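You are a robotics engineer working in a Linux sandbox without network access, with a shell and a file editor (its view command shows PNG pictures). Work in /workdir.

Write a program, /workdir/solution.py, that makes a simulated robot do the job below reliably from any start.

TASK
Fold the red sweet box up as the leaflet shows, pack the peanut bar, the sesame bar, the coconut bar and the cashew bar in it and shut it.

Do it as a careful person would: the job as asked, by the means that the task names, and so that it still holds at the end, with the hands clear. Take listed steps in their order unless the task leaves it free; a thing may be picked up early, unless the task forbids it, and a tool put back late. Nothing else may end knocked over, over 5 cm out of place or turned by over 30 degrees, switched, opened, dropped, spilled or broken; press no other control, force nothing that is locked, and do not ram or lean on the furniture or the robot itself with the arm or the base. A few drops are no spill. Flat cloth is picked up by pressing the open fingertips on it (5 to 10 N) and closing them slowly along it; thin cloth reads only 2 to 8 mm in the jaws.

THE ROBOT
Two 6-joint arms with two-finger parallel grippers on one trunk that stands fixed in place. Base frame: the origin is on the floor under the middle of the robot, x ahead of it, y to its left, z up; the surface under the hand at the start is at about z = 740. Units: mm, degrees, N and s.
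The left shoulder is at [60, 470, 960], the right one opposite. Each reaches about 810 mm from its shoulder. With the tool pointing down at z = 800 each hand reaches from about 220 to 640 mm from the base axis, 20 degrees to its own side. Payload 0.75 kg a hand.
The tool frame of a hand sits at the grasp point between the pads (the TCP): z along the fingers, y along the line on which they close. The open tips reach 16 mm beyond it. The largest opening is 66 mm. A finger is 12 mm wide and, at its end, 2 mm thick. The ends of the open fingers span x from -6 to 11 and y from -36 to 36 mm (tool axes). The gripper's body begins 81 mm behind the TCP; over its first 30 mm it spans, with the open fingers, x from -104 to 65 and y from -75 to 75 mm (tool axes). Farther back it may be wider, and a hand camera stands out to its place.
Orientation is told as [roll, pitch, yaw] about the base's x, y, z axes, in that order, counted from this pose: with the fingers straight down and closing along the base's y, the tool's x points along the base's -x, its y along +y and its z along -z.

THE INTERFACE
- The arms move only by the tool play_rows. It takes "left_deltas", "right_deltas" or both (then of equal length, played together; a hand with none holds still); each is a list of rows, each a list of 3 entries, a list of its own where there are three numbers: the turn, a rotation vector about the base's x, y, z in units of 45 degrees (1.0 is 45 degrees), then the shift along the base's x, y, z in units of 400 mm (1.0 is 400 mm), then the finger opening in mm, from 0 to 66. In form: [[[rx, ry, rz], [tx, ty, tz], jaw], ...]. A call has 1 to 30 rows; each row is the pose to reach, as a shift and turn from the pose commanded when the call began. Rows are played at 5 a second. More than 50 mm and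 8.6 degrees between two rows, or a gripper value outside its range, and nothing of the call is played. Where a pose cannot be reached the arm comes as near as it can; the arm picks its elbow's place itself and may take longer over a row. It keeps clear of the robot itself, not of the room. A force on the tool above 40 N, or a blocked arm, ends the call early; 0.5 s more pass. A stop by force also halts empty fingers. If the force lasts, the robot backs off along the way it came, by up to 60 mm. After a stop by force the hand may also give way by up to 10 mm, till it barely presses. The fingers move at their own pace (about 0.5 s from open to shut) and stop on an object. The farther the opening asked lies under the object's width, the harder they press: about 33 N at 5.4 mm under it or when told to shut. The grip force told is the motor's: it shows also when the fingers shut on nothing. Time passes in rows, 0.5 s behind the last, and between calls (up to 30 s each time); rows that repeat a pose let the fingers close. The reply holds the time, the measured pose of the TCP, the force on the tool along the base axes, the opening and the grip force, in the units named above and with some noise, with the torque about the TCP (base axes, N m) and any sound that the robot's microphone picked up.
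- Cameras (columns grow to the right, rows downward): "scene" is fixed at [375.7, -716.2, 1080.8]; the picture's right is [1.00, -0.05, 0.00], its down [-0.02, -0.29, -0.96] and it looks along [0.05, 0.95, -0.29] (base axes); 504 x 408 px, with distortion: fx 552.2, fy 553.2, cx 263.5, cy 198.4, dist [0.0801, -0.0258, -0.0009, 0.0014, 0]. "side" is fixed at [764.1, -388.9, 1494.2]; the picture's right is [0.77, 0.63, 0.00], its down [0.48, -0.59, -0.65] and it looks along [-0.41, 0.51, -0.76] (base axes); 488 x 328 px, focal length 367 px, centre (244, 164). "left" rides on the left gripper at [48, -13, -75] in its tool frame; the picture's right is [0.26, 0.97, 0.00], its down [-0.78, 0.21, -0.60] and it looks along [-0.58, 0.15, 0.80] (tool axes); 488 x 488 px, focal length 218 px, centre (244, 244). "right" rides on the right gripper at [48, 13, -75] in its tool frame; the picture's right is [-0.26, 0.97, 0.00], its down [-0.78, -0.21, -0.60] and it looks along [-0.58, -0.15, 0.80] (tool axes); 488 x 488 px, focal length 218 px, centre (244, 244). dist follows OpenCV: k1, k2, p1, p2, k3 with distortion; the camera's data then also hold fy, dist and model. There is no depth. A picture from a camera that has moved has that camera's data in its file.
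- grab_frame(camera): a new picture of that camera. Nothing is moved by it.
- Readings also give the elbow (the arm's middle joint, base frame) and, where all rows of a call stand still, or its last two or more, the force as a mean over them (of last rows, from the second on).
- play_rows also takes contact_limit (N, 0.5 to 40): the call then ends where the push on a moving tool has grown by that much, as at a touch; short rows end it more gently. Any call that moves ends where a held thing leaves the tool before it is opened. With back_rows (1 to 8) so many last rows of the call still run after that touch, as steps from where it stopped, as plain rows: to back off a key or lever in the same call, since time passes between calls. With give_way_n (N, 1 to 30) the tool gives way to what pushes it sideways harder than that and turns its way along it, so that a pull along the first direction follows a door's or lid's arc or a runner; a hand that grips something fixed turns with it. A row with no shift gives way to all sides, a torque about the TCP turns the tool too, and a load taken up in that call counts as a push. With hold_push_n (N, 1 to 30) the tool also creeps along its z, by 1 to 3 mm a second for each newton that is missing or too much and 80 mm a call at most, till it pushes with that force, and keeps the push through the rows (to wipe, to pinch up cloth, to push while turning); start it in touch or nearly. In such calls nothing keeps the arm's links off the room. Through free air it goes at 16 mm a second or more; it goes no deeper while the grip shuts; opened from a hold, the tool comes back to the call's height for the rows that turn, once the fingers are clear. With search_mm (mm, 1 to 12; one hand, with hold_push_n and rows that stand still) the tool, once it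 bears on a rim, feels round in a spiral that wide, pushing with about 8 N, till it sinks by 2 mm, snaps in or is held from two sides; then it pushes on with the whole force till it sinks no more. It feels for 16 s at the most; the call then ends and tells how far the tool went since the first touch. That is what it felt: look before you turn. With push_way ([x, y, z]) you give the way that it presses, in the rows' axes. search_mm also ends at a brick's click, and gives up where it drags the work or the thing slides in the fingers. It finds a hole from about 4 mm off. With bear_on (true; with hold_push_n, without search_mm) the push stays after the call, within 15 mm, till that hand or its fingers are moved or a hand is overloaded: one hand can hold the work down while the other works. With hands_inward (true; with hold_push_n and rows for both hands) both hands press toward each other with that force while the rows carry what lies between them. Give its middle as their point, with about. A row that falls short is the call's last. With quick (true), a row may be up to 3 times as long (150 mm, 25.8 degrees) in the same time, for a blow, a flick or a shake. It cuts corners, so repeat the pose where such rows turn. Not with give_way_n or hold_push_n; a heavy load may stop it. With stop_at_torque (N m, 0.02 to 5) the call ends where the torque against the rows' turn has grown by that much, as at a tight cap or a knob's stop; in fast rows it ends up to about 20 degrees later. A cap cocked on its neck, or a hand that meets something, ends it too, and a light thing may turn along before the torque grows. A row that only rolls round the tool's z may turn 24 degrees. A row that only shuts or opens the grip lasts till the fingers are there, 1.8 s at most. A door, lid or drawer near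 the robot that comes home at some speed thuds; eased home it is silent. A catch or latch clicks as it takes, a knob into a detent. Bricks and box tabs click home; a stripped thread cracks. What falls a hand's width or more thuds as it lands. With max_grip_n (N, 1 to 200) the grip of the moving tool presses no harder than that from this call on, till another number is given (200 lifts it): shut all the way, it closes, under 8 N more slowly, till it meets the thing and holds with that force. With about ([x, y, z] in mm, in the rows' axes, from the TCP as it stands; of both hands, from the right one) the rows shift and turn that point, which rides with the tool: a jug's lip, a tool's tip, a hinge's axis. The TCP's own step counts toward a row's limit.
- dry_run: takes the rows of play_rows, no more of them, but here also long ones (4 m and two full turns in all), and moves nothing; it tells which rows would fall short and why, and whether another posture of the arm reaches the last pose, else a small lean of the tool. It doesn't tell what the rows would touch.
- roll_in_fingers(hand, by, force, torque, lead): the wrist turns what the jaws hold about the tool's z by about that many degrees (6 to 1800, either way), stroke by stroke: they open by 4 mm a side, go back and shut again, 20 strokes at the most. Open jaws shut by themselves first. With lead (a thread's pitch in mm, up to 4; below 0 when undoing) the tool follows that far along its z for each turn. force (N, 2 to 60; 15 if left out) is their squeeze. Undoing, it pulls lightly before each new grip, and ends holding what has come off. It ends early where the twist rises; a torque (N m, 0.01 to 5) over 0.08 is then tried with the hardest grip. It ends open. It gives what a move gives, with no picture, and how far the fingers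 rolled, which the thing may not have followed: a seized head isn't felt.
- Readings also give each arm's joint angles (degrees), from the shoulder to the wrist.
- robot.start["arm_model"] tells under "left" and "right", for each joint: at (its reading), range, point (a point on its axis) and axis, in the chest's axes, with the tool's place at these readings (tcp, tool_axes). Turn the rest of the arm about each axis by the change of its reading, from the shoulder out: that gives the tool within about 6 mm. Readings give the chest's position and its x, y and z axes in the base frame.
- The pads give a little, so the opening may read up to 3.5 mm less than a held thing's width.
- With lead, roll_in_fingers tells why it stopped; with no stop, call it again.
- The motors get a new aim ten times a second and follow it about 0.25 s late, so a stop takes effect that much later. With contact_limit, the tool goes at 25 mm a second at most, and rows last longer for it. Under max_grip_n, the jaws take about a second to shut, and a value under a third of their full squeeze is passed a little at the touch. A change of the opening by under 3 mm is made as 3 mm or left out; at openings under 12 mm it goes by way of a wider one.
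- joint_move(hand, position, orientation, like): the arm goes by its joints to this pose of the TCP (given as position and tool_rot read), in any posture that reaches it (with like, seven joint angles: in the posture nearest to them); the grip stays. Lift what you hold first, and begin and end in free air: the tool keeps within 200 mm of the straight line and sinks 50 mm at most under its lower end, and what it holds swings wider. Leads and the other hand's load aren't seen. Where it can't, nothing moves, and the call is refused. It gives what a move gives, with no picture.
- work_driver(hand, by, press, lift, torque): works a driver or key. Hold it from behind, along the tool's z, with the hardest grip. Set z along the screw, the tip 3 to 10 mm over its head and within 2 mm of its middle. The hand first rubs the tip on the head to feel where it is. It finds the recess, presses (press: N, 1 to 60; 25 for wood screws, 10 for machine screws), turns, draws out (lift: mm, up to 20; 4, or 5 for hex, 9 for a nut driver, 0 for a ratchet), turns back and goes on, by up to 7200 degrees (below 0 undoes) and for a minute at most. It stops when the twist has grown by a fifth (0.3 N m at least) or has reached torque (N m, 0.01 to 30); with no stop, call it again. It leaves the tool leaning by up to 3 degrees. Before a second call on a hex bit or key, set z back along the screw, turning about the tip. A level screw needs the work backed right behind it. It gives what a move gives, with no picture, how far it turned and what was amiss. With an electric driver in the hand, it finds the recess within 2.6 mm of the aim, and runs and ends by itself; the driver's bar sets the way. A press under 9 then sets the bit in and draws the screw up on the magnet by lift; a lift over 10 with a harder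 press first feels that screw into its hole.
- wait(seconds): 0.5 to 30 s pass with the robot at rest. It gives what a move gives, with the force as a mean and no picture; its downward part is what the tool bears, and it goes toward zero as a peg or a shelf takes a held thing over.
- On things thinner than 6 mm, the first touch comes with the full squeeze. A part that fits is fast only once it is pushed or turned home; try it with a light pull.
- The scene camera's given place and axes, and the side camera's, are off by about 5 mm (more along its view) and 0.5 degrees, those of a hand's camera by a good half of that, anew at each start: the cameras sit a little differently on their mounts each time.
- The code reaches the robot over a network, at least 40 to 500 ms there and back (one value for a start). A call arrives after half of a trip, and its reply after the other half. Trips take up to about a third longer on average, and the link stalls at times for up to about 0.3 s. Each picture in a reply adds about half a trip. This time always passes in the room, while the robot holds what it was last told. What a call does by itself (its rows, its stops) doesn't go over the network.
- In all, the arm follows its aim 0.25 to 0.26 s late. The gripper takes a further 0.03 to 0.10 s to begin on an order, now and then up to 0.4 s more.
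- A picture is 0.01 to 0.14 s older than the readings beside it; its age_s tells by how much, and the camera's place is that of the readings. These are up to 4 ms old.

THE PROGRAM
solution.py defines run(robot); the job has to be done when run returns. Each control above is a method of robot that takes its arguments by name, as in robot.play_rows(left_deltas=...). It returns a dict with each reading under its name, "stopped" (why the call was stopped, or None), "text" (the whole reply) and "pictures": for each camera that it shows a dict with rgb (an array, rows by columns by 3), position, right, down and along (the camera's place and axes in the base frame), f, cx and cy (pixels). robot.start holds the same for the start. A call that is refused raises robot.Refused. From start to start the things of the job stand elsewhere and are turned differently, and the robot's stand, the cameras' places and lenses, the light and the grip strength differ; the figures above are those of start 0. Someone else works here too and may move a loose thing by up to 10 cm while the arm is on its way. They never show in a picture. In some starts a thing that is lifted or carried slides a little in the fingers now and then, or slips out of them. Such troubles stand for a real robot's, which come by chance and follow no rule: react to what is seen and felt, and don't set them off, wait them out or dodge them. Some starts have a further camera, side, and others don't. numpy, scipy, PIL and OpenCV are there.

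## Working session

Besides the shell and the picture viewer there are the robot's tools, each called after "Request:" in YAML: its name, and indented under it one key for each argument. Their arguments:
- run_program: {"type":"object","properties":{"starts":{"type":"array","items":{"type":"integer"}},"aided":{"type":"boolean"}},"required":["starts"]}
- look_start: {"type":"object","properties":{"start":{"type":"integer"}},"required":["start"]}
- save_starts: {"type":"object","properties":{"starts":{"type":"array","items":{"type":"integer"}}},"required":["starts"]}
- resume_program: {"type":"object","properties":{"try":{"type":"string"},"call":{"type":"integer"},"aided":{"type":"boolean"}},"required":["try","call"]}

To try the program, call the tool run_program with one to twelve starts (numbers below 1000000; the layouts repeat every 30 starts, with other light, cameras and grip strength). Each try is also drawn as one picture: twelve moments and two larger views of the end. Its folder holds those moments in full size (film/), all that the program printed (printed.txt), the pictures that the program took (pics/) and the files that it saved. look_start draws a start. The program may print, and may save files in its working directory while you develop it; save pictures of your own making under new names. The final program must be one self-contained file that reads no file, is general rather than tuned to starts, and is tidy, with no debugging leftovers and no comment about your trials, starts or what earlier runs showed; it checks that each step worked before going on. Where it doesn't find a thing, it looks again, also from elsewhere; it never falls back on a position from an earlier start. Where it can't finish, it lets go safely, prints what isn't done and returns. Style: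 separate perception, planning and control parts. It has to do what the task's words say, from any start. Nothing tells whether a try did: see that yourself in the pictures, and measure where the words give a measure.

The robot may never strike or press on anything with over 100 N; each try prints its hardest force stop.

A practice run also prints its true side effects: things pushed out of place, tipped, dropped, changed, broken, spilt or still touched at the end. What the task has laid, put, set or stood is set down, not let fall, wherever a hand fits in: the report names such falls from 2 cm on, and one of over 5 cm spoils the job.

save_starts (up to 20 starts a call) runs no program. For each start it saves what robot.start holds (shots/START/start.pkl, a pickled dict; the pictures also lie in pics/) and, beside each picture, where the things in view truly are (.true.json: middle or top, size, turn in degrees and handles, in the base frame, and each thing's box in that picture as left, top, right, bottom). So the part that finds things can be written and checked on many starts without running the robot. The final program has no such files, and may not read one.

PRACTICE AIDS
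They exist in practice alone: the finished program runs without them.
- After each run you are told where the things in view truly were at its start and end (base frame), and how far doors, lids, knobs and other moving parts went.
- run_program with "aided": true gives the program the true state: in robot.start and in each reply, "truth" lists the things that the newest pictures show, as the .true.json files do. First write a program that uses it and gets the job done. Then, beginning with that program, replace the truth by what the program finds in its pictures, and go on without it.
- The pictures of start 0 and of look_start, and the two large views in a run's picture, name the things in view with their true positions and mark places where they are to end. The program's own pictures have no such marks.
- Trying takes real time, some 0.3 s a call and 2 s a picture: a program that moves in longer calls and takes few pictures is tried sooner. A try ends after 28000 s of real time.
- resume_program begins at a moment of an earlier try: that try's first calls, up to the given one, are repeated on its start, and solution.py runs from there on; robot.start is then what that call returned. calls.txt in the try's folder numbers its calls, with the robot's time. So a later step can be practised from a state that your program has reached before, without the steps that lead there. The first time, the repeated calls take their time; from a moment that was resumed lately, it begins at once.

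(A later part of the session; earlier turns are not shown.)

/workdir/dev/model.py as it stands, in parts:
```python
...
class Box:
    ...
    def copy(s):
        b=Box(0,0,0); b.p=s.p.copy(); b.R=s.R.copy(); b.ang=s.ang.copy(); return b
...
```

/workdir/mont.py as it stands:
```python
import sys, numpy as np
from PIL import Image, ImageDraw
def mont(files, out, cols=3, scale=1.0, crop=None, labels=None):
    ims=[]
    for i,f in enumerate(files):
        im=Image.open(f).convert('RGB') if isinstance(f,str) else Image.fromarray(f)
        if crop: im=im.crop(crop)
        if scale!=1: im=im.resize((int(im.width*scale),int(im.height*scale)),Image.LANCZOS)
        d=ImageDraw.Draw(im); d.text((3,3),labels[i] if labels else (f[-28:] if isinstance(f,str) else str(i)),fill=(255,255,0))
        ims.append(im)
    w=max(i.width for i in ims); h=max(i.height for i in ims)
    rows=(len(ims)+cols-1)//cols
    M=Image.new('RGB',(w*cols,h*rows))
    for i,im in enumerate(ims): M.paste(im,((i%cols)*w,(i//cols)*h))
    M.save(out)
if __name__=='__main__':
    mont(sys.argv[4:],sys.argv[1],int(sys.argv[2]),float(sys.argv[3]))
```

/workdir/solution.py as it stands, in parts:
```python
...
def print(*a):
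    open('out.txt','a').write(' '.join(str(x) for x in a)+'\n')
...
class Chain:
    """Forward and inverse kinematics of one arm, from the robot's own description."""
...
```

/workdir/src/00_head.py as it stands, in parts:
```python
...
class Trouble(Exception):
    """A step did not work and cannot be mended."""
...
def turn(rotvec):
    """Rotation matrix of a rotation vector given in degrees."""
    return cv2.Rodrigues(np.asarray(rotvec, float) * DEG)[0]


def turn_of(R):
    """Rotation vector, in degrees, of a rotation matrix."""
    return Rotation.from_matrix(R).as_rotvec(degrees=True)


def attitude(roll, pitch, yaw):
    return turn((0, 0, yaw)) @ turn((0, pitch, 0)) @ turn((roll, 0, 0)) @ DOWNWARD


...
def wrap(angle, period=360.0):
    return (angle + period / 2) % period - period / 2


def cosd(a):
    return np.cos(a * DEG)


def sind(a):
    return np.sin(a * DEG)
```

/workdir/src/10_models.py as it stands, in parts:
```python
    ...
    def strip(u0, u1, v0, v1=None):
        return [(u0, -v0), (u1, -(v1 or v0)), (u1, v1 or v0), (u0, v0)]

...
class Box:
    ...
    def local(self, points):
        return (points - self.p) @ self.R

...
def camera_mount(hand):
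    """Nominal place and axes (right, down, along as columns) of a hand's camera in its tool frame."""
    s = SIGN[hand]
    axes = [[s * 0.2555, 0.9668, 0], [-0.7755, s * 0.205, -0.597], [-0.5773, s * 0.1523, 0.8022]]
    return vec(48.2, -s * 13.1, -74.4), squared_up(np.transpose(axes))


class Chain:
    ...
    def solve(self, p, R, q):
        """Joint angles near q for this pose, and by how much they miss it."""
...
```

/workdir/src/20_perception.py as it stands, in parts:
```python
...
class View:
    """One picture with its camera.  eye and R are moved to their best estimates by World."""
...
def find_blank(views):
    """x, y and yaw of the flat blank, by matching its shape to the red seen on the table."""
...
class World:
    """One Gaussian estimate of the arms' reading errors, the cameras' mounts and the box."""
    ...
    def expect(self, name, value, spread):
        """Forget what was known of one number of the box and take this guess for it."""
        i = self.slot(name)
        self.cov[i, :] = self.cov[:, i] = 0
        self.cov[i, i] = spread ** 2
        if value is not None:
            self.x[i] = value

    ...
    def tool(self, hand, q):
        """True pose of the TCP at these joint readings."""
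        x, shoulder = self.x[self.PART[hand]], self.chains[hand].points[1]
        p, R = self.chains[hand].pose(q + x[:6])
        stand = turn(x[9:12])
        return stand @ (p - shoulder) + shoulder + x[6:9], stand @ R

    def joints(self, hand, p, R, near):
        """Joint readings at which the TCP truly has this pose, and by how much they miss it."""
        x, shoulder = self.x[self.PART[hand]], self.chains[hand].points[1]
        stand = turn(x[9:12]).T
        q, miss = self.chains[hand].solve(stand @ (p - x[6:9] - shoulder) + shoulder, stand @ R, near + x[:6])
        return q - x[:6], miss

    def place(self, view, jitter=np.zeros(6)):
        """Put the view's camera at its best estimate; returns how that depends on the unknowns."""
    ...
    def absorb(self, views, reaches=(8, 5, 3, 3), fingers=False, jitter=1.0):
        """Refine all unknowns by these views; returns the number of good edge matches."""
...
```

```bash
cd /workdir; cat > src/30_control.py <<'E'
# ======================================================================= control

class Pose:
    """A true pose of a hand: where its point (tool frame) is, its axes and the finger opening."""

    def __init__(self, at, R, jaw=0.0, point=TIP):
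        self.at, self.R, self.jaw, self.point = np.array(at, float), R, float(jaw), point

    @property
    def tcp(self):
        return self.at - self.R @ self.point

    def shifted(self, shift):
        return Pose(self.at + shift, self.R, self.jaw, self.point)

    def opened(self, jaw):
        return Pose(self.at, self.R, jaw, self.point)

    def toward(self, other, share):
        start = self.tcp + self.R @ other.point
        return Pose(start + (other.at - start) * share, turn(turn_of(other.R @ self.R.T) * share) @ self.R,
                    self.jaw + (other.jaw - self.jaw) * share, other.point)


class Arm:
    """What is known of one arm: its readings, its command, and how the joints trail that command."""

    FRICTION = vec(0.17, 0.73, 0.42, 0.22, 0.27, 0.2)

    def __init__(self, hand, chain, reply):
        self.hand, self.chain = hand, chain
        self.read(reply)
        self.jaw = min(66.0, self.gap)
        self.trail = np.c_[np.zeros(6), self.FRICTION]
        self.trail_cov = np.tile(np.diag([0.3, 0.05]) ** 2, (6, 1, 1))
        self.trail[:, 0] = self.sag()
        self.lean = np.zeros(6)
        self.resync()

    def read(self, reply):
        hand = self.hand
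        if hand + "_position" in reply:
            rough = np.array(reply[hand + "_joint angles"])[[0, 1, 3, 4, 5, 6]]
            pose = vec(*reply[hand + "_position"]), attitude(*reply[hand + "_tool_rot"])
            self.q = self.chain.solve(*pose, rough)[0]
            self.gap, self.grip = reply[hand + "_finger_gap"], reply[hand + "_gripper_force"]
            self.force = vec(*reply[hand + "_force"])

    def sag(self):
        p, R = self.chain.pose(self.q)
        return self.chain.solve(p + 6 * UP, R, self.q)[0] - self.q

    def resync(self):
        """The command is unknown after a call that ended early: start anew from the readings."""
        self.command = self.chain.pose(self.q + self.trail[:, 0])
        self.trail_cov[:, 0, 0] += 0.5 ** 2
        self.goal = None

    def learn(self, wanted, travelled):
        """Correct each joint's sag and friction by how far it ended from the wanted angle."""
        for j in range(6):
            self.trail_cov[j, 0, 0] += 0.03 ** 2 + (0.002 * min(travelled, 150)) ** 2
            h = vec(1, self.lean[j])
            gain = self.trail_cov[j] @ h / (h @ self.trail_cov[j] @ h + 0.07 ** 2)
            self.trail[j] += gain * (wanted[j] - self.q[j])
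            self.trail_cov[j] -= np.outer(gain, h @ self.trail_cov[j])
        self.trail[:, 1] = np.clip(self.trail[:, 1], 0.5 * self.FRICTION, 1.5 * self.FRICTION)


class Rig:
    """Moves the hands through true poses and takes pictures."""

    def __init__(self, robot):
        start = robot.start
        self.robot, self.reply = robot, start
        chains = {h: Chain(start["arm_model"][h], start["chest position"], start["chest axes"]) for h in HANDS}
        self.world = World(chains)
        self.arms = {h: Arm(h, chains[h], start) for h in HANDS}
        self.cameras = list(start["pictures"])
        self.sounds = []

    def view(self, name, picture=None):
        view = View(name, picture or self.robot.grab_frame(camera=name)["pictures"][name])
        if name in HANDS:
            arm, (offset, axes) = self.arms[name], camera_mount(name)
            R = view.told_R @ axes.T
            view.q, view.gap = arm.chain.solve(view.told_eye - R @ offset, R, arm.q)[0], arm.gap
        self.world.place(view)
        return view

    def pose(self, hand, point=TIP):
        """Where the hand truly is."""
        arm = self.arms[hand]
        p, R = self.world.tool(hand, arm.q)
        return Pose(p + R @ point, R, arm.jaw, point)

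    def goal(self, hand):
        """Where the hand was last told to be."""
        return self.arms[hand].goal or self.pose(hand)

    def move(self, paths, step=30.0, swing=7.0, free=True, within=None, **options):
        """Take hands through their waypoints together.

        free: the hands end touching nothing; within: then mend the last pose till it is that near (mm).
        """
        paths = {h: [w] if isinstance(w, Pose) else list(w) for h, w in paths.items()}
        done = self._play(self._interpolate(paths, step, swing), free, options)
        for _ in range(3 if within and done else 0):
            off = {h: w[-1] for h, w in paths.items()
                   if np.linalg.norm(self.pose(h, w[-1].point).at - w[-1].at) > within}
            if not off:
                break
            for hand in off:
                self.arms[hand].goal = None
            self._play({h: [w] for h, w in off.items()}, True, options)
        return done

    def _interpolate(self, paths, step, swing):
        now, rows = {h: self.goal(h) for h in paths}, {h: [] for h in paths}
        for k in range(max(map(len, paths.values()))):
            then = {h: w[min(k, len(w) - 1)] for h, w in paths.items()}
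            n = max(max(np.linalg.norm(then[h].tcp - now[h].tcp) / step,
                        np.linalg.norm(turn_of(then[h].R @ now[h].R.T)) / swing) for h in paths)
            n = max(1, int(np.ceil(n - 0.05)))
            for h in paths:
                rows[h] += [now[h].toward(then[h], (i + 1) / n) for i in range(n)]
            now = then
        return rows

    def _commands(self, hand, poses, free):
        """Commanded poses that lead the joints by their friction; also the last wanted readings."""
        arm, commands = self.arms[hand], []
        q = arm.q if arm.goal is None else self.world.joints(hand, arm.goal.tcp, arm.goal.R, arm.q)[0]
        anchor = q.copy()
        for pose in poses:
            q, miss = self.world.joints(hand, pose.tcp, pose.R, q)
            if miss > 3:
                raise Trouble(f"the {hand} hand cannot reach {np.round(pose.at)}")
            moved = np.abs(q - anchor) > 0.04
            arm.lean[moved], anchor[moved] = np.sign(q - anchor)[moved], q[moved]
            commands.append((*arm.chain.pose(q + arm.trail[:, 0] + arm.trail[:, 1] * arm.lean), pose.jaw))
        if free:
            commands += [commands[-1]] * 2 + [(*arm.chain.pose(q + arm.trail[:, 0]), poses[-1].jaw)]
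        return commands, q

    def _play(self, rows, free, options):
        commands, wanted, before = {}, {}, {h: self.pose(h).at for h in rows}
        for hand, poses in rows.items():
            if self.arms[hand].goal is None:
                self.arms[hand].lean[:] = 0
            commands[hand], wanted[hand] = self._commands(hand, poses, free)
        while any(commands.values()):
            deltas = {}
            for hand, chunk in commands.items():
                arm = self.arms[hand]
                p0, R0 = arm.command
                deltas[hand + "_deltas"] = [[(turn_of(R @ R0.T) / 45).tolist(), ((p - p0) / 400).tolist(), jaw]
                                            for p, R, jaw in chunk[:30]]
                *arm.command, arm.jaw = chunk[:30][-1]
                commands[hand] = chunk[30:]
            if not self.call(self.robot.play_rows, **deltas, **options):
                for hand in rows:
                    self.arms[hand].resync()
                return False
        for hand, poses in rows.items():
            arm = self.arms[hand]
            arm.goal = poses[-1]
            if free:
                arm.learn(wanted[hand], np.linalg.norm(self.pose(hand).at - before[hand]))
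                arm.goal = self.pose(hand, poses[-1].point) if False else arm.goal
        return True

    def call(self, control, **arguments):
        self.reply = control(**arguments)
        for arm in self.arms.values():
            arm.read(self.reply)
        self.sounds += [line for line in self.reply["text"].split("\n") if "sound" in line or "heard" in line]
        return not self.reply["stopped"] and "out of reach" not in self.reply["text"]


E
sed -i '/if False else arm.goal/d' src/30_control.py
cat > dev/dbg.py <<'E'
import pickle,time,traceback
np.set_printoptions(precision=1,suppress=True,linewidth=220)
def log(*a): open('out.txt','a').write(' '.join(f'{x:.1f}' if isinstance(x,float) else str(x) for x in a)+'\n')
SHORT={'front wall':'front','wall top':'top','inner wall':'inner','back wall':'back','lid flap':'flap','left lid wing':'left wing','right lid wing':'right wing'}
class Spy:
    """wraps robot: counts calls, keeps truth, logs odd lines"""
    def __init__(s,robot,n=0): s.r=robot; s.start=robot.start; s.Refused=robot.Refused; s.n=n; s.T={}; s.fresh=set(); s.note(robot.start); s.views=[]
    def note(s,r):
        s.fresh=set()
        for t in r.get('truth') or []:
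            n=t['name'].replace('red sweet box','').strip(); n=SHORT.get(n,n) or 'box'; s.T[n]=t; s.fresh.add(n)
    def __getattr__(s,k):
        def f(**a):
            r=getattr(s.r,k)(**a); s.n+=1; s.note(r)
            ex=[l for l in r['text'].split('\n') if not l.startswith(('time_s','left_','right_','chest','left joints allow','right joints allow','taken'))]
            if ex or r['stopped']: log('  !call',s.n,'stopped',r['stopped'],ex)
            return r
        return f
    def tr(s,only=None):
        t=' '.join(f"{''.join(w[0] for w in n.split()) if ' ' in n else n}:{s.T[n]['now']:.0f}" for n in PANELS if n in s.fresh and abs(s.T[n].get('now',0))>0.5 and (only is None or n in only))
        if 'box' in s.fresh: b=s.T['box']; t+=f" box{np.int32(b['centre'])} y{wrap(b['yaw']+90):.0f}"+(f" TILT{b['tilt']}" if b['tilt'] else '')
        return t
def show(rig,tag='',hands=HANDS):
    s=''
    for h in hands:
        g=rig.goal(h); p=rig.pose(h,g.point); s+=f" {h[0]}{rig.world.box.local(p.at)} e{(p.at-g.at)@rig.world.box.R} f{np.int32(rig.arms[h].force@rig.world.box.R)} g{rig.arms[h].gap:.0f}"
    log(rig.robot.n,tag,s,rig.robot.tr())
def checkpoint(rig,name):
    pickle.dump((rig.robot.n,{k:v for k,v in rig.__dict__.items() if k not in('robot','reply','world','arms')},rig.world.x,rig.world.cov,{h:dict(a.__dict__,chain=a.chain.__dict__,goal=a.goal and a.goal.__dict__) for h,a in rig.arms.items()}),open(name+'.ck','wb'))
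    log('CHECKPOINT',name,rig.robot.n)
def restore(robot,data):
    n,d,x,cov,arms=pickle.loads(data); rig=Rig.__new__(Rig); rig.__dict__.update(d); rig.robot=Spy(robot,n); rig.reply=robot.start; rig.arms={}
    for h,a in arms.items():
        A=Arm.__new__(Arm); A.__dict__.update(a); A.chain=Chain.__new__(Chain); A.chain.__dict__.update(a['chain']); A.goal=a['goal'] and Pose(**a['goal']); rig.arms[h]=A
    rig.world=World({h:a.chain for h,a in rig.arms.items()}); rig.world.x=x; rig.world.cov=cov
    return rig
_view=Rig.view
def _logged_view(rig,name,picture=None):
    v=_view(rig,name,picture); r=rig.robot
    pickle.dump(dict(name=name,pic=dict(rgb=v.rgb,position=v.told_eye,right=v.told_R[:,0],down=v.told_R[:,1],along=v.told_R[:,2],f=v.focal[0],fy=v.focal[1],cx=v.centre[0]+.5,cy=v.centre[1]+.5,dist=v.dist),q=v.q,gap=v.gap,x=rig.world.x,cov=rig.world.cov,T={n:r.T[n] for n in r.fresh},n=r.n,qs={h:(a.q,a.gap) for h,a in rig.arms.items()},chains={h:a.chain.__dict__ for h,a in rig.arms.items()}),open('views.pkl','ab'))
    return v
Rig.view=_logged_view
def calibrate(rig):
    W=rig.world; vs=[rig.view(n,p) for n,p in rig.robot.start['pictures'].items()]
    x,y,yaw=find_blank(vs)
    for n,val,sp in (('x',x,15),('y',y,15),('yaw',yaw,4)): W.expect(n,val,sp)
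    W.absorb([v for v in vs if v.name not in HANDS],(10,6,3))
    W.absorb([v for v in vs if v.name in HANDS],(24,16,10,6,3,3),fingers=True)
    c=W.box.p
    for (dx,dy,z),(r,p,y) in (((-20,150,870),(40,0,0)),((-30,130,830),(20,-15,-35)),((-20,150,800),(45,10,25))):
        rig.move({h:Pose((c[0]+dx,c[1]+s*dy,z),attitude(-s*r,p,s*y),66) for h,s in SIGN.items()})
        log('cal',W.absorb([rig.view(h) for h in HANDS],(12,8,5,3,3),fingers=True),W.box.state[:6]); show(rig)
E
cat > build.sh <<'E'
#!/bin/bash
# build.sh experiment.py [checkpoint]
cd /workdir
{ cat src/[0-8]*.py dev/dbg.py; if [ -n "$2" ]; then python3 -c "import base64;print('import base64\nCK=base64.b64decode(%r)'%base64.b64encode(open('$2','rb').read()))"; else echo "CK=None"; fi; cat $1; cat <<'F'
def run(robot):
    rig=restore(robot,CK) if CK else Rig(Spy(robot))
    try: experiment(rig)
    except Exception: log(traceback.format_exc())
F
} > solution.py; python3 -m py_compile solution.py
E
chmod +x build.sh; cat > dev/x1.py <<'E'
def experiment(rig):
    calibrate(rig); W=rig.world; B=W.box
    hold=Pose(B.at(0,30,3),B.R@attitude(-35,0,0),0)
    rig.move({'left':hold.shifted(15*UP)},within=1); show(rig,'above')
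    rig.move({'left':hold.shifted(-4*UP)},step=5,free=False); show(rig,'hold')
    checkpoint(rig,'held')
    pad=vec(TIP_X,-33,TIP_Z)
    for tilt,push in ((10,3),(25,3),(60,3),(10,6),(35,6)):
        R=B.R@attitude(tilt,0,0); low=0.3+2*sind(tilt)
        P=lambda r,a,w=0: Pose(B.at(0,-101.5-r*cosd(a),low+r*sind(a)+w),R,66,pad)
        rig.move({'right':[P(50,0,40),P(47,0,6)]},within=1)
        W.expect('x',None,3);W.expect('y',None,3);W.expect('yaw',None,1); W.absorb([rig.view('right')]); B=W.box
        rig.move({'right':P(45,0)},step=3,within=0.6); show(rig,f'-- tilt {tilt} push {push}',['right'])
        rig.move({'right':P(41.2-push,0)},step=2,free=False); show(rig,'push',['right'])
        for a in (5,10,20,35):
            rig.move({'right':P(41.2-push,a)},step=1.5,free=False); show(rig,a,['right'])
        if rig.robot.T['right side']['now']>10: break
    for a in (50,70,90,110,130):
        rig.move({'right':P(33,a)},step=3,free=False); show(rig,a,['right'])
    rig.view('right')
    rig.move({'right':[P(33,a) for a in (110,90,70,50)]+[P(70,30)]},step=5); show(rig,'back',['right'])
    rig.view('right'); rig.call(rig.robot.wait,seconds=10); show(rig,'later',['right'])
E
./build.sh dev/x1.py
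```

```text
(no output)
```

Request:
run_program:
  starts: [2]
  aided: true

```text
start 2: the program ran to its end; ended at 152 s after 89 calls; force stops 1, the hardest at 40 N; side effects: sweet box is still touched; picture: runs/007_start2/film.png
truly, at the start (base frame, mm): red sweet box middle [380.0, -21.0, 741.0], turned -91.0 degrees; peanut bar middle [338.0, 253.0, 748.0], turned -105.0 degrees; red sweet box inside top [381.0, -21.0, 743.0], turned -91.0 degrees; sesame bar middle [489.0, 209.0, 748.0], turned 85.0 degrees; coconut bar middle [281.0, -263.0, 748.0], turned 62.0 degrees; cashew bar middle [376.0, -287.0, 748.0], turned 52.0 degrees; red sweet box right side middle [377.0, -144.0, 741.0], turned to 0.0 degrees (shut 90.0, open 0.0); red sweet box right back ear middle [459.0, -145.0, 741.0], turned to 0.0 degrees (shut 90.0, open 0.0); red sweet box right front ear middle [292.0, -141.0, 741.0], turned to -0.0 degrees (shut 90.0, open 0.0); red sweet box back wall middle [463.0, -24.0, 741.0], turned to -0.0 degrees (shut 90.0, open 0.0); red sweet box right lid wing middle [541.0, -138.0, 741.0], turned to 0.0 degrees (shut 90.0, open 0.0); red sweet box front wall middle [296.0, -19.0, 741.0], turned to -0.0 degrees (shut 90.0, open 0.0); red sweet box wall top middle [273.0, -19.0, 741.0], turned to -0.0 degrees (shut 90.0, open 0.0); red sweet box inner wall middle [249.0, -18.0, 741.0], turned to 0.0 degrees (shut 90.0, open 0.0); red sweet box lid middle [541.0, -26.0, 741.0], turned to -0.0 degrees (shut 90.0, open 0.0); red sweet box left front ear middle [298.0, 103.0, 741.0], turned to -0.0 degrees (shut 90.0, open 0.0)
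truly, at the end (base frame, mm): red sweet box middle [384.0, -14.0, 742.0], turned -92.0 degrees; peanut bar middle [338.0, 253.0, 748.0], turned -105.0 degrees; red sweet box inside top [386.0, -14.0, 743.0], turned -92.0 degrees; sesame bar middle [489.0, 209.0, 748.0], turned 85.0 degrees; coconut bar middle [281.0, -263.0, 748.0], turned 62.0 degrees; cashew bar middle [379.0, -279.0, 748.0], turned 52.0 degrees; red sweet box right side middle [379.0, -136.0, 742.0], turned to 1.0 degrees (shut 90.0, open 0.0); red sweet box back wall middle [467.0, -17.0, 741.0], turned to -0.0 degrees (shut 90.0, open 0.0); red sweet box front wall middle [301.0, -10.0, 741.0], turned to -0.0 degrees (shut 90.0, open 0.0); red sweet box left side middle [389.0, 108.0, 742.0], turned to 0.0 degrees (shut 90.0, open 0.0); red sweet box right back ear middle [462.0, -139.0, 742.0], turned to 0.0 degrees (shut 90.0, open 0.0); red sweet box wall top middle [277.0, -9.0, 741.0], turned to 0.0 degrees (shut 90.0, open 0.0); red sweet box right front ear middle [294.0, -132.0, 742.0], turned to -0.0 degrees (shut 90.0, open 0.0); red sweet box left back ear middle [472.0, 104.0, 742.0], turned to 0.0 degrees (shut 90.0, open 0.0); red sweet box left front ear middle [304.0, 111.0, 742.0], turned to 0.0 degrees (shut 90.0, open 0.0); red sweet box inner wall middle [254.0, -9.0, 742.0], turned to 0.0 degrees (shut 90.0, open 0.0)
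truly, parts that move: red sweet box right side turns from 90 (shut) to 0 (open) degrees: 0 at the start, 0 to 2.1 on the way, 1 at the end; red sweet box right back ear turns from 90 (shut) to 0 (open) degrees: 0 at the start, 0 to 0 on the way, 0 at the end; red sweet box right front ear turns from 90 (shut) to 0 (open) degrees: -0 at the start, -0 to -0 on the way, -0 at the end; red sweet box back wall turns from 90 (shut) to 0 (open) degrees: -0 at the start, -0 to -0 on the way, -0 at the end; red sweet box right lid wing turns from 90 (shut) to 0 (open) degrees: 0 at the start, 0 to 0 on the way, 0 at the end; red sweet box front wall turns from 90 (shut) to 0 (open) degrees: -0 at the start, -0 to -0 on the way, -0 at the end; red sweet box wall top turns from 90 (shut) to 0 (open) degrees: -0 at the start, -0 to -0 on the way, 0 at the end; red sweet box inner wall turns from 90 (shut) to 0 (open) degrees: 0 at the start, 0 to 0 on the way, 0 at the end
```

```bash
cd /workdir; d=$(ls -d runs/* | tail -1); cut -c1-220 $d/out.txt
```

```text
cal 550 [376.6 -22.3 740.    0.   -0.   -1.5]
3   l[-27.4 143.7 129.7] e[-5.3 -5.4 -0.3] f[ 0  0 -2] g66 r[ -17.7 -143.1  131.9] e[-3.5  7.8  1.9] f[ 2  0 -1] g66  box[380 -21 741] y-1
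cal 499 [376.3 -22.2 740.    0.   -0.   -1.5]
6   l[-29.3 126.7  90.9] e[ 2.  -2.   0.9] f[-2  1 -2] g66 r[ -23.8 -130.6   88.9] e[ 0.7  0.6 -1.1] f[-2 -1 -1] g66  box[380 -21 741] y-1
cal 432 [376.4 -22.4 740.    0.   -0.   -1.5]
9   l[-23.1 145.6  62.8] e[-1.3 -3.6  2.8] f[ 0  0 -2] g66 r[ -15.4 -147.1   62. ] e[-1.2  3.6  2. ] f[ 1  2 -2] g66  box[380 -21 741] y-1
13 above  l[ 0.3 29.9 16.7] e[ 0.3 -0.1 -1.3] f[ 1  0 -1] g0 r[ -15.  -147.2   62.4] e[-0.9  3.5  2.4] f[ 1  1 -1] g66  box[380 -21 741] y-1
14 hold  l[ 2.3 27.6  4.3] e[ 2.3 -2.4  5.3] f[-7  9 12] g0 r[ -15.  -147.2   62.4] e[-0.9  3.5  2.4] f[ 0  0 -1] g66  box[381 -24 741] y-1
CHECKPOINT held 14
21 -- tilt 10 push 3  r[   1.5 -146.7    1.1] e[ 1.5 -0.2  0.4] f[-2 -1  1] g66  box[382 -25 741] y-1
22 push  r[   1.5 -146.6    1.2] e[ 1.5 -6.9  0.5] f[-10 -11   9] g66  box[382 -25 741] y-1
23 5  r[  -0.1 -142.8    1.7] e[-0.1 -3.3 -2.3] f[ 1  0 -6] g66  box[382 -25 741] y-1
24 10  r[  -0.  -142.9    2.8] e[-0.  -3.8 -4.5] f[ 0 -1 -8] g66 rs:1 box[382 -25 741] y-1
25 20  r[  -1.5 -137.    11.5] e[-1.5  0.4 -2.3] f[ 0  0 -7] g66 rs:1 box[382 -25 741] y-1
26 35  r[  -2.4 -133.4   19.8] e[-2.4 -0.6 -2.8] f[ 0  0 -8] g66 rs:1 box[382 -25 741] y-1
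34 -- tilt 25 push 3  r[  -0.2 -146.4    1.8] e[-0.2  0.1  0.7] f[-3 -2  0] g66 rs:1 box[383 -25 741] y-1
35 push  r[   1.  -145.1    1.8] e[ 1.  -5.4  0.6] f[-13 -13  13] g66 rs:1 box[383 -25 741] y-1
36 5  r[   1.8 -142.7    2.5] e[ 1.8 -3.1 -1.9] f[ 2  0 -5] g66 rs:2 box[383 -25 741] y-1
37 10  r[   2.  -142.7    2.9] e[ 2.  -3.5 -4.8] f[  4   0 -10] g66 rs:2 box[383 -25 741] y-1
38 20  r[  -0.1 -138.    12.6] e[-0.1 -0.6 -1.6] f[ 0  0 -7] g66 rs:1 box[383 -25 741] y-1
39 35  r[  -0.6 -134.6   20.5] e[-0.6 -1.8 -2.6] f[ 0  0 -8] g66 rs:1 box[383 -25 741] y-1
48 -- tilt 60 push 3  r[   4.3 -144.     9.6] e[4.3 2.5 7.5] f[-8 -3 27] g66 rs:1 box[383 -26 741] y-1
  !call 49 stopped stopped in row 3 (right hand): the force on the tool passed its limit at 40 N (the readings are from after the stop); the commanded pose is now the measured one ['stops so far: 1, the hardest at 40 N',
49 push  r[   5.2 -127.4   39.1] e[0. 0. 0.] f[0 1 2] g66 rs:1 box[383 -26 741] y-1
  !call 50 stopped None ['stops so far: 1, the hardest at 40 N']
50 5  r[   6.6 -142.8   10.1] e[ 6.6 -3.3  4.7] f[-4 -6 17] g66 rs:1 box[383 -26 741] y-1
  !call 51 stopped None ['stops so far: 1, the hardest at 40 N']
51 10  r[   0.8 -140.     9.5] e[ 0.8 -0.9  0.8] f[ 6  2 -8] g66 rs:1 box[383 -26 741] y-1
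  !call 52 stopped None ['stops so far: 1, the hardest at 40 N']
52 20  r[  -1.8 -138.3   12.9] e[-1.8 -0.9 -2.2] f[  5   1 -10] g66 rs:1 box[383 -26 741] y-1
  !call 53 stopped None ['stops so far: 1, the hardest at 40 N']
53 35  r[  -0.6 -133.5   21. ] e[-0.6 -0.7 -3. ] f[ 0  0 -7] g66 rs:1 box[383 -26 741] y-1
  !call 54 stopped None ['stops so far: 1, the hardest at 40 N']
  !call 55 stopped None ['stops so far: 1, the hardest at 40 N']
  !call 56 stopped None ['stops so far: 1, the hardest at 40 N']
  !call 57 stopped None ['stops so far: 1, the hardest at 40 N']
  !call 59 stopped None ['stops so far: 1, the hardest at 40 N']
  !call 60 stopped None ['stops so far: 1, the hardest at 40 N']
  !call 61 stopped None ['stops so far: 1, the hardest at 40 N']
61 -- tilt 10 push 6  r[  -0.2 -146.5    1.2] e[-0.2  0.   0.5] f[3 2 0] g66 rs:1 box[383 -26 742] y-1
  !call 62 stopped None ['stops so far: 1, the hardest at 40 N']
62 push  r[  -0.1 -146.     1. ] e[-0.1 -9.3  0.4] f[-13 -16  15] g66 rs:1 box[383 -26 742] y-1
  !call 63 stopped None ['stops so far: 1, the hardest at 40 N']
63 5  r[   1.2 -139.8    2.9] e[ 1.2 -3.2 -0.8] f[ 0 -1 -8] g66 rs:1 box[384 -23 742] y-1
  !call 64 stopped None ['stops so far: 1, the hardest at 40 N']
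64 10  r[   1.4 -137.     5.9] e[ 1.4 -0.9 -0.9] f[ 0  0 -8] g66 rs:1 box[384 -21 742] y-2
  !call 65 stopped None ['stops so far: 1, the hardest at 40 N']
65 20  r[   1.8 -134.1   12.8] e[1.8 0.5 0.1] f[ 3  3 -7] g66 rs:1 box[384 -21 742] y-2
  !call 66 stopped None ['stops so far: 1, the hardest at 40 N']
66 35  r[   1.4 -130.7   19.2] e[ 1.4 -0.3 -1.7] f[ 0  0 -6] g66 rs:1 box[384 -21 742] y-2
  !call 67 stopped None ['stops so far: 1, the hardest at 40 N']
  !call 68 stopped None ['stops so far: 1, the hardest at 40 N']
  !call 69 stopped None ['stops so far: 1, the hardest at 40 N']
  !call 70 stopped None ['stops so far: 1, the hardest at 40 N']
  !call 72 stopped None ['stops so far: 1, the hardest at 40 N']
  !call 73 stopped None ['stops so far: 1, the hardest at 40 N']
  !call 74 stopped None ['stops so far: 1, the hardest at 40 N']
  !call 75 stopped None ['stops so far: 1, the hardest at 40 N']
75 -- tilt 35 push 6  r[   0.2 -145.6    1.9] e[0.2 0.9 0.5] f[0 0 2] g65 rs:1 box[384 -21 742] y-2
  !call 76 stopped None ['stops so far: 1, the hardest at 40 N']
76 push  r[   1.1 -144.     2.1] e[ 1.1 -7.3  0.7] f[-15 -16  19] g66 rs:1 box[384 -21 742] y-2
  !call 77 stopped None ['stops so far: 1, the hardest at 40 N']
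77 5  r[  -2.3 -135.     4. ] e[-2.3  1.6 -0.5] f[ 1  0 -7] g66 rs:1 box[384 -14 742] y-2
  !call 78 stopped None ['stops so far: 1, the hardest at 40 N']
78 10  r[  -1.8 -135.3    6.3] e[-1.8  0.9 -1.3] f[ 0  0 -7] g66 rs:1 box[384 -14 742] y-2
  !call 79 stopped None ['stops so far: 1, the hardest at 40 N']
79 20  r[  -0.2 -134.3   12.5] e[-0.2  0.3 -1. ] f[ 0  0 -7] g66 rs:1 box[384 -14 742] y-2
  !call 80 stopped None ['stops so far: 1, the hardest at 40 N']
80 35  r[  -0.2 -129.8   20.8] e[-0.2  0.6 -0.8] f[ 0  0 -8] g66 rs:1 box[384 -14 742] y-2
  !call 81 stopped None ['stops so far: 1, the hardest at 40 N']
81 50  r[   0.2 -122.6   25.9] e[ 0.2  0.1 -0.8] f[ 1  1 -6] g66 rs:1 box[384 -14 742] y-2
  !call 82 stopped None ['stops so far: 1, the hardest at 40 N']
82 70  r[   0.1 -111.5   31.5] e[ 0.1  1.3 -1. ] f[ 0  0 -3] g66 rs:1 box[384 -14 742] y-2
  !call 83 stopped None ['stops so far: 1, the hardest at 40 N']
83 90  r[   0.2 -102.9   29.4] e[ 0.2 -1.4 -5.1] f[-6 -5  3] g66 rs:1 box[384 -14 742] y-2
  !call 84 stopped None ['stops so far: 1, the hardest at 40 N']
84 110  r[ -0.7 -90.8  28.5] e[-0.7 -0.6 -3.9] f[-5 -6  3] g66 rs:1 box[384 -14 742] y-2
  !call 85 stopped None ['stops so far: 1, the hardest at 40 N']
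85 130  r[ -0.7 -81.4  20.7] e[-0.7 -1.1 -6.1] f[-5 -5  4] g66 rs:1 box[384 -14 742] y-2
  !call 87 stopped None ['stops so far: 1, the hardest at 40 N']
87 back  r[   0.  -162.3   36.3] e[ 0.  -0.2 -0.1] f[0 0 0] g66 rs:1 box[384 -14 742] y-2
  !call 89 stopped None ['stops so far: 1, the hardest at 40 N']
89 later  r[   0.6 -162.    36.7] e[0.6 0.2 0.3] f[0 0 0] g66 rs:1 box[384 -14 742] y-2
```

```bash
cd /workdir; sed -i "s/'right joints allow','taken'/'right joints allow','taken','stops so far'/" dev/dbg.py; cat > dev/x2.py <<'E'
def experiment(rig):
    W=rig.world; B=W.box
    def pad(j): return vec(TIP_X,-j/2,TIP_Z)
    for tilt,push,step,byjaw in ((8,4,25,1),(8,4,8,1),(20,4,25,1),(8,7,25,1),(30,4,25,0),(8,5,25,0)):
        R=B.R@attitude(tilt,0,0); low=1.0+2.4*sind(tilt)
        P=lambda r,a,w=0,j=66,pj=66: Pose(B.at(0,-101.5-r*cosd(a),low+r*sind(a)+w),R,j,pad(pj))
        rig.move({'right':[P(55,0,40),P(50,0,6)]},within=1)
        W.expect('x',None,3);W.expect('y',None,3);W.expect('yaw',None,1); W.absorb([rig.view('right')]); B=W.box
        rig.move({'right':P(42.5,0)},step=3,within=0.6); show(rig,f'-- tilt {tilt} push {push} step {step} jaw {byjaw}',['right'])
        if byjaw:
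            j=66-2*(push+1.3)
            rig.call(rig.robot.play_rows,right_deltas=[[[0,0,0],[0,0,0],j]]); rig.arms['right'].jaw=j; rig.arms['right'].goal=rig.goal('right').opened(j); show(rig,'closed',['right']); rig.view('right')
            rig.move({'right':[P(41.2-push,a,0,j,j) for a in ((20,45) if step>20 else (10,20,30,40))]},step=step,free=False)
        else:
            rig.move({'right':[P(41.2-push,a) for a in (0,20,45)]},step=step,free=False)
        show(rig,'lifted',['right'])
        if rig.robot.T['right side']['now']>10: break
    else: return
    checkpoint(rig,'lifted')
    for a in (60,75,90,110,130):
        rig.move({'right':P(33,a)},step=5,free=False); show(rig,a,['right'])
    rig.view('right')
    rig.move({'right':[P(33,a) for a in (110,90,70,50)]+[P(70,30)]},step=5); show(rig,'back',['right'])
    rig.view('right'); rig.call(rig.robot.wait,seconds=10); show(rig,'later',['right'])
E
./build.sh dev/x2.py runs/007_start2/held.ck
```

```text
(no output)
```

Request:
resume_program:
  try: "runs/007_start2"
  call: 14
  aided: true

```text
start 2: the program ran to its end; ended at 110 s after 62 calls; force stops 0; side effects: sweet box is still touched; picture: runs/008_start2/film.png
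truly, at the start (base frame, mm): red sweet box middle [380.0, -21.0, 741.0], turned -91.0 degrees; peanut bar middle [338.0, 253.0, 748.0], turned -105.0 degrees; red sweet box inside top [381.0, -21.0, 743.0], turned -91.0 degrees; sesame bar middle [489.0, 209.0, 748.0], turned 85.0 degrees; coconut bar middle [281.0, -263.0, 748.0], turned 62.0 degrees; cashew bar middle [376.0, -287.0, 748.0], turned 52.0 degrees; red sweet box right side middle [377.0, -144.0, 741.0], turned to 0.0 degrees (shut 90.0, open 0.0); red sweet box right back ear middle [459.0, -145.0, 741.0], turned to 0.0 degrees (shut 90.0, open 0.0); red sweet box right front ear middle [292.0, -141.0, 741.0], turned to -0.0 degrees (shut 90.0, open 0.0); red sweet box back wall middle [463.0, -24.0, 741.0], turned to -0.0 degrees (shut 90.0, open 0.0); red sweet box right lid wing middle [541.0, -138.0, 741.0], turned to 0.0 degrees (shut 90.0, open 0.0); red sweet box front wall middle [296.0, -19.0, 741.0], turned to -0.0 degrees (shut 90.0, open 0.0); red sweet box wall top middle [273.0, -19.0, 741.0], turned to -0.0 degrees (shut 90.0, open 0.0); red sweet box inner wall middle [249.0, -18.0, 741.0], turned to 0.0 degrees (shut 90.0, open 0.0); red sweet box lid middle [541.0, -26.0, 741.0], turned to -0.0 degrees (shut 90.0, open 0.0); red sweet box left front ear middle [298.0, 103.0, 741.0], turned to -0.0 degrees (shut 90.0, open 0.0)
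truly, at the end (base frame, mm): red sweet box middle [386.0, -23.0, 741.0], turned -90.0 degrees; peanut bar middle [338.0, 253.0, 748.0], turned -105.0 degrees; red sweet box inside top [387.0, -23.0, 743.0], turned -90.0 degrees; sesame bar middle [489.0, 209.0, 748.0], turned 85.0 degrees; coconut bar middle [281.0, -263.0, 748.0], turned 62.0 degrees; cashew bar middle [376.0, -287.0, 748.0], turned 52.0 degrees; red sweet box right side middle [385.0, -145.0, 742.0], turned to 0.7 degrees (shut 90.0, open 0.0); red sweet box left side middle [387.0, 99.0, 742.0], turned to 0.0 degrees (shut 90.0, open 0.0); red sweet box back wall middle [469.0, -24.0, 742.0], turned to 0.0 degrees (shut 90.0, open 0.0); red sweet box right back ear middle [467.0, -145.0, 742.0], turned to 0.0 degrees (shut 90.0, open 0.0); red sweet box front wall middle [302.0, -22.0, 742.0], turned to 0.0 degrees (shut 90.0, open 0.0); red sweet box right front ear middle [300.0, -144.0, 742.0], turned to 0.0 degrees (shut 90.0, open 0.0); red sweet box left back ear middle [469.0, 98.0, 742.0], turned to 0.0 degrees (shut 90.0, open 0.0); red sweet box wall top middle [278.0, -22.0, 742.0], turned to -0.0 degrees (shut 90.0, open 0.0); red sweet box left front ear middle [302.0, 100.0, 742.0], turned to 0.0 degrees (shut 90.0, open 0.0); red sweet box inner wall middle [255.0, -22.0, 742.0], turned to -0.0 degrees (shut 90.0, open 0.0)
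truly, parts that move: red sweet box right side turns from 90 (shut) to 0 (open) degrees: 0 at the start, 0 to 2.2 on the way, 0.7 at the end; red sweet box right back ear turns from 90 (shut) to 0 (open) degrees: 0 at the start, 0 to 0 on the way, 0 at the end; red sweet box right front ear turns from 90 (shut) to 0 (open) degrees: -0 at the start, -0 to -0 on the way, 0 at the end; red sweet box back wall turns from 90 (shut) to 0 (open) degrees: -0 at the start, -0 to -0 on the way, 0 at the end; red sweet box right lid wing turns from 90 (shut) to 0 (open) degrees: 0 at the start, 0 to 0 on the way, 0 at the end; red sweet box front wall turns from 90 (shut) to 0 (open) degrees: -0 at the start, -0 to -0 on the way, 0 at the end; red sweet box wall top turns from 90 (shut) to 0 (open) degrees: -0 at the start, -0 to -0 on the way, -0 at the end; red sweet box inner wall turns from 90 (shut) to 0 (open) degrees: 0 at the start, 0 to 0 on the way, -0 at the end
```

```bash
cd /workdir; d=$(ls -d runs/* | tail -1); cut -c1-220 $d/out.txt
```

```text
20 -- tilt 8 push 4 step 25 jaw 1  r[  -0.  -144.5    1.5] e[-0.  -0.5  0.2] f[0 0 0] g66  box[382 -25 741] y-1
21 closed  r[   1.9 -147.3    1.6] e[ 1.9 -3.3  0.3] f[-3 -4  0] g55  box[383 -24 741] y-1
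23 lifted  r[  -1.  -129.4   27.4] e[-1.  -1.6 -0.2] f[ 0  1 -8] g55  box[383 -24 741] y-1
30 -- tilt 8 push 4 step 8 jaw 1  r[  -0.1 -143.5    1.3] e[-0.1  0.5 -0. ] f[2 3 0] g66  box[383 -25 741] y-1
31 closed  r[   1.1 -146.7    0.6] e[ 1.1 -2.7 -0.7] f[2 0 0] g56  box[384 -24 741] y-1
33 lifted  r[  -1.2 -130.9   22.5] e[-1.2 -0.9 -2.7] f[ 1  0 -7] g56 rs:1 box[384 -24 741] y-1
42 -- tilt 20 push 4 step 25 jaw 1  r[  -0.8 -144.4    1.9] e[-0.8 -0.4  0. ] f[-4 -3 -1] g66 rs:1 box[384 -24 741] y-1
43 closed  r[   0.9 -147.     1.5] e[ 0.9 -3.  -0.3] f[-3 -2  0] g55 rs:2 box[384 -24 741] y-1
45 lifted  r[  -1.3 -127.2   25.5] e[-1.3  0.7 -2.6] f[ 0  0 -8] g55 rs:1 box[384 -24 741] y-1
54 -- tilt 8 push 7 step 25 jaw 1  r[   0.4 -143.8    1.5] e[0.4 0.2 0.2] f[-5 -4  0] g66 rs:1 box[384 -24 741] y-1
55 closed  r[   3.8 -148.6    1.2] e[ 3.8 -4.6 -0.1] f[-3 -4  0] g49 rs:2 box[386 -22 741] y0
57 lifted  r[  -1.2 -125.4   24.1] e[-1.2  0.3 -1.4] f[ 0  0 -7] g49 rs:1 box[386 -23 741] y0
66 -- tilt 30 push 4 step 25 jaw 0  r[  -0.1 -143.8    1.9] e[-0.1  0.2 -0.3] f[ 3  1 -1] g65 rs:1 box[386 -23 741] y0
67 lifted  r[  -0.3 -130.8   27.3] e[-0.3 -3.  -1.2] f[ 0  0 -7] g66 rs:1 box[386 -23 741] y0
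75 -- tilt 8 push 5 step 25 jaw 0  r[   0.2 -143.8    1.6] e[0.2 0.2 0.2] f[1 0 0] g66 rs:1 box[386 -23 741] y0
76 lifted  r[  -0.3 -126.6   24.6] e[-0.3  0.5 -2.3] f[ 0  1 -7] g66 rs:1 box[386 -23 741] y0
```

```bash
cd /workdir; cat >> dev/util.py <<'E'
def load_views(d):
    out=[]
    with open(d+'/views.pkl','rb') as f:
        while True:
            try: out.append(pickle.load(f))
            except EOFError: return out
def revive(r):
    ch={}
    for h,c in r['chains'].items(): ch[h]=Chain.__new__(Chain); ch[h].__dict__.update(c)
    W=World(ch); W.x=r['x'].copy(); W.cov=r['cov'].copy(); v=View(r['name'],r['pic']); v.q=r['q']; v.gap=r['gap']; W.place(v); return W,v
def last_run(): return sorted(glob.glob('/workdir/runs/*'))[-1]
E
rm -f tmp/*.png; python3 - <<'E'
exec(open('dev/util.py').read())
R=load_views('runs/008_start2'); ims=[];lab=[]
for r in R:
    if r['gap']<60:
        W,v=revive(r); x=int(244-r['gap']*1.12); ims.append(cv2.resize((255*(v.rgb[175:255,x-40:x+40]/255.)**0.5).astype(np.uint8),None,fx=5,fy=5,interpolation=cv2.INTER_CUBIC)); lab.append(f"{r['n']} {r['T']['right side']['now']}")
mont(ims,'tmp/a.png',4,1,labels=lab)
E
```

```text
(no output)
```

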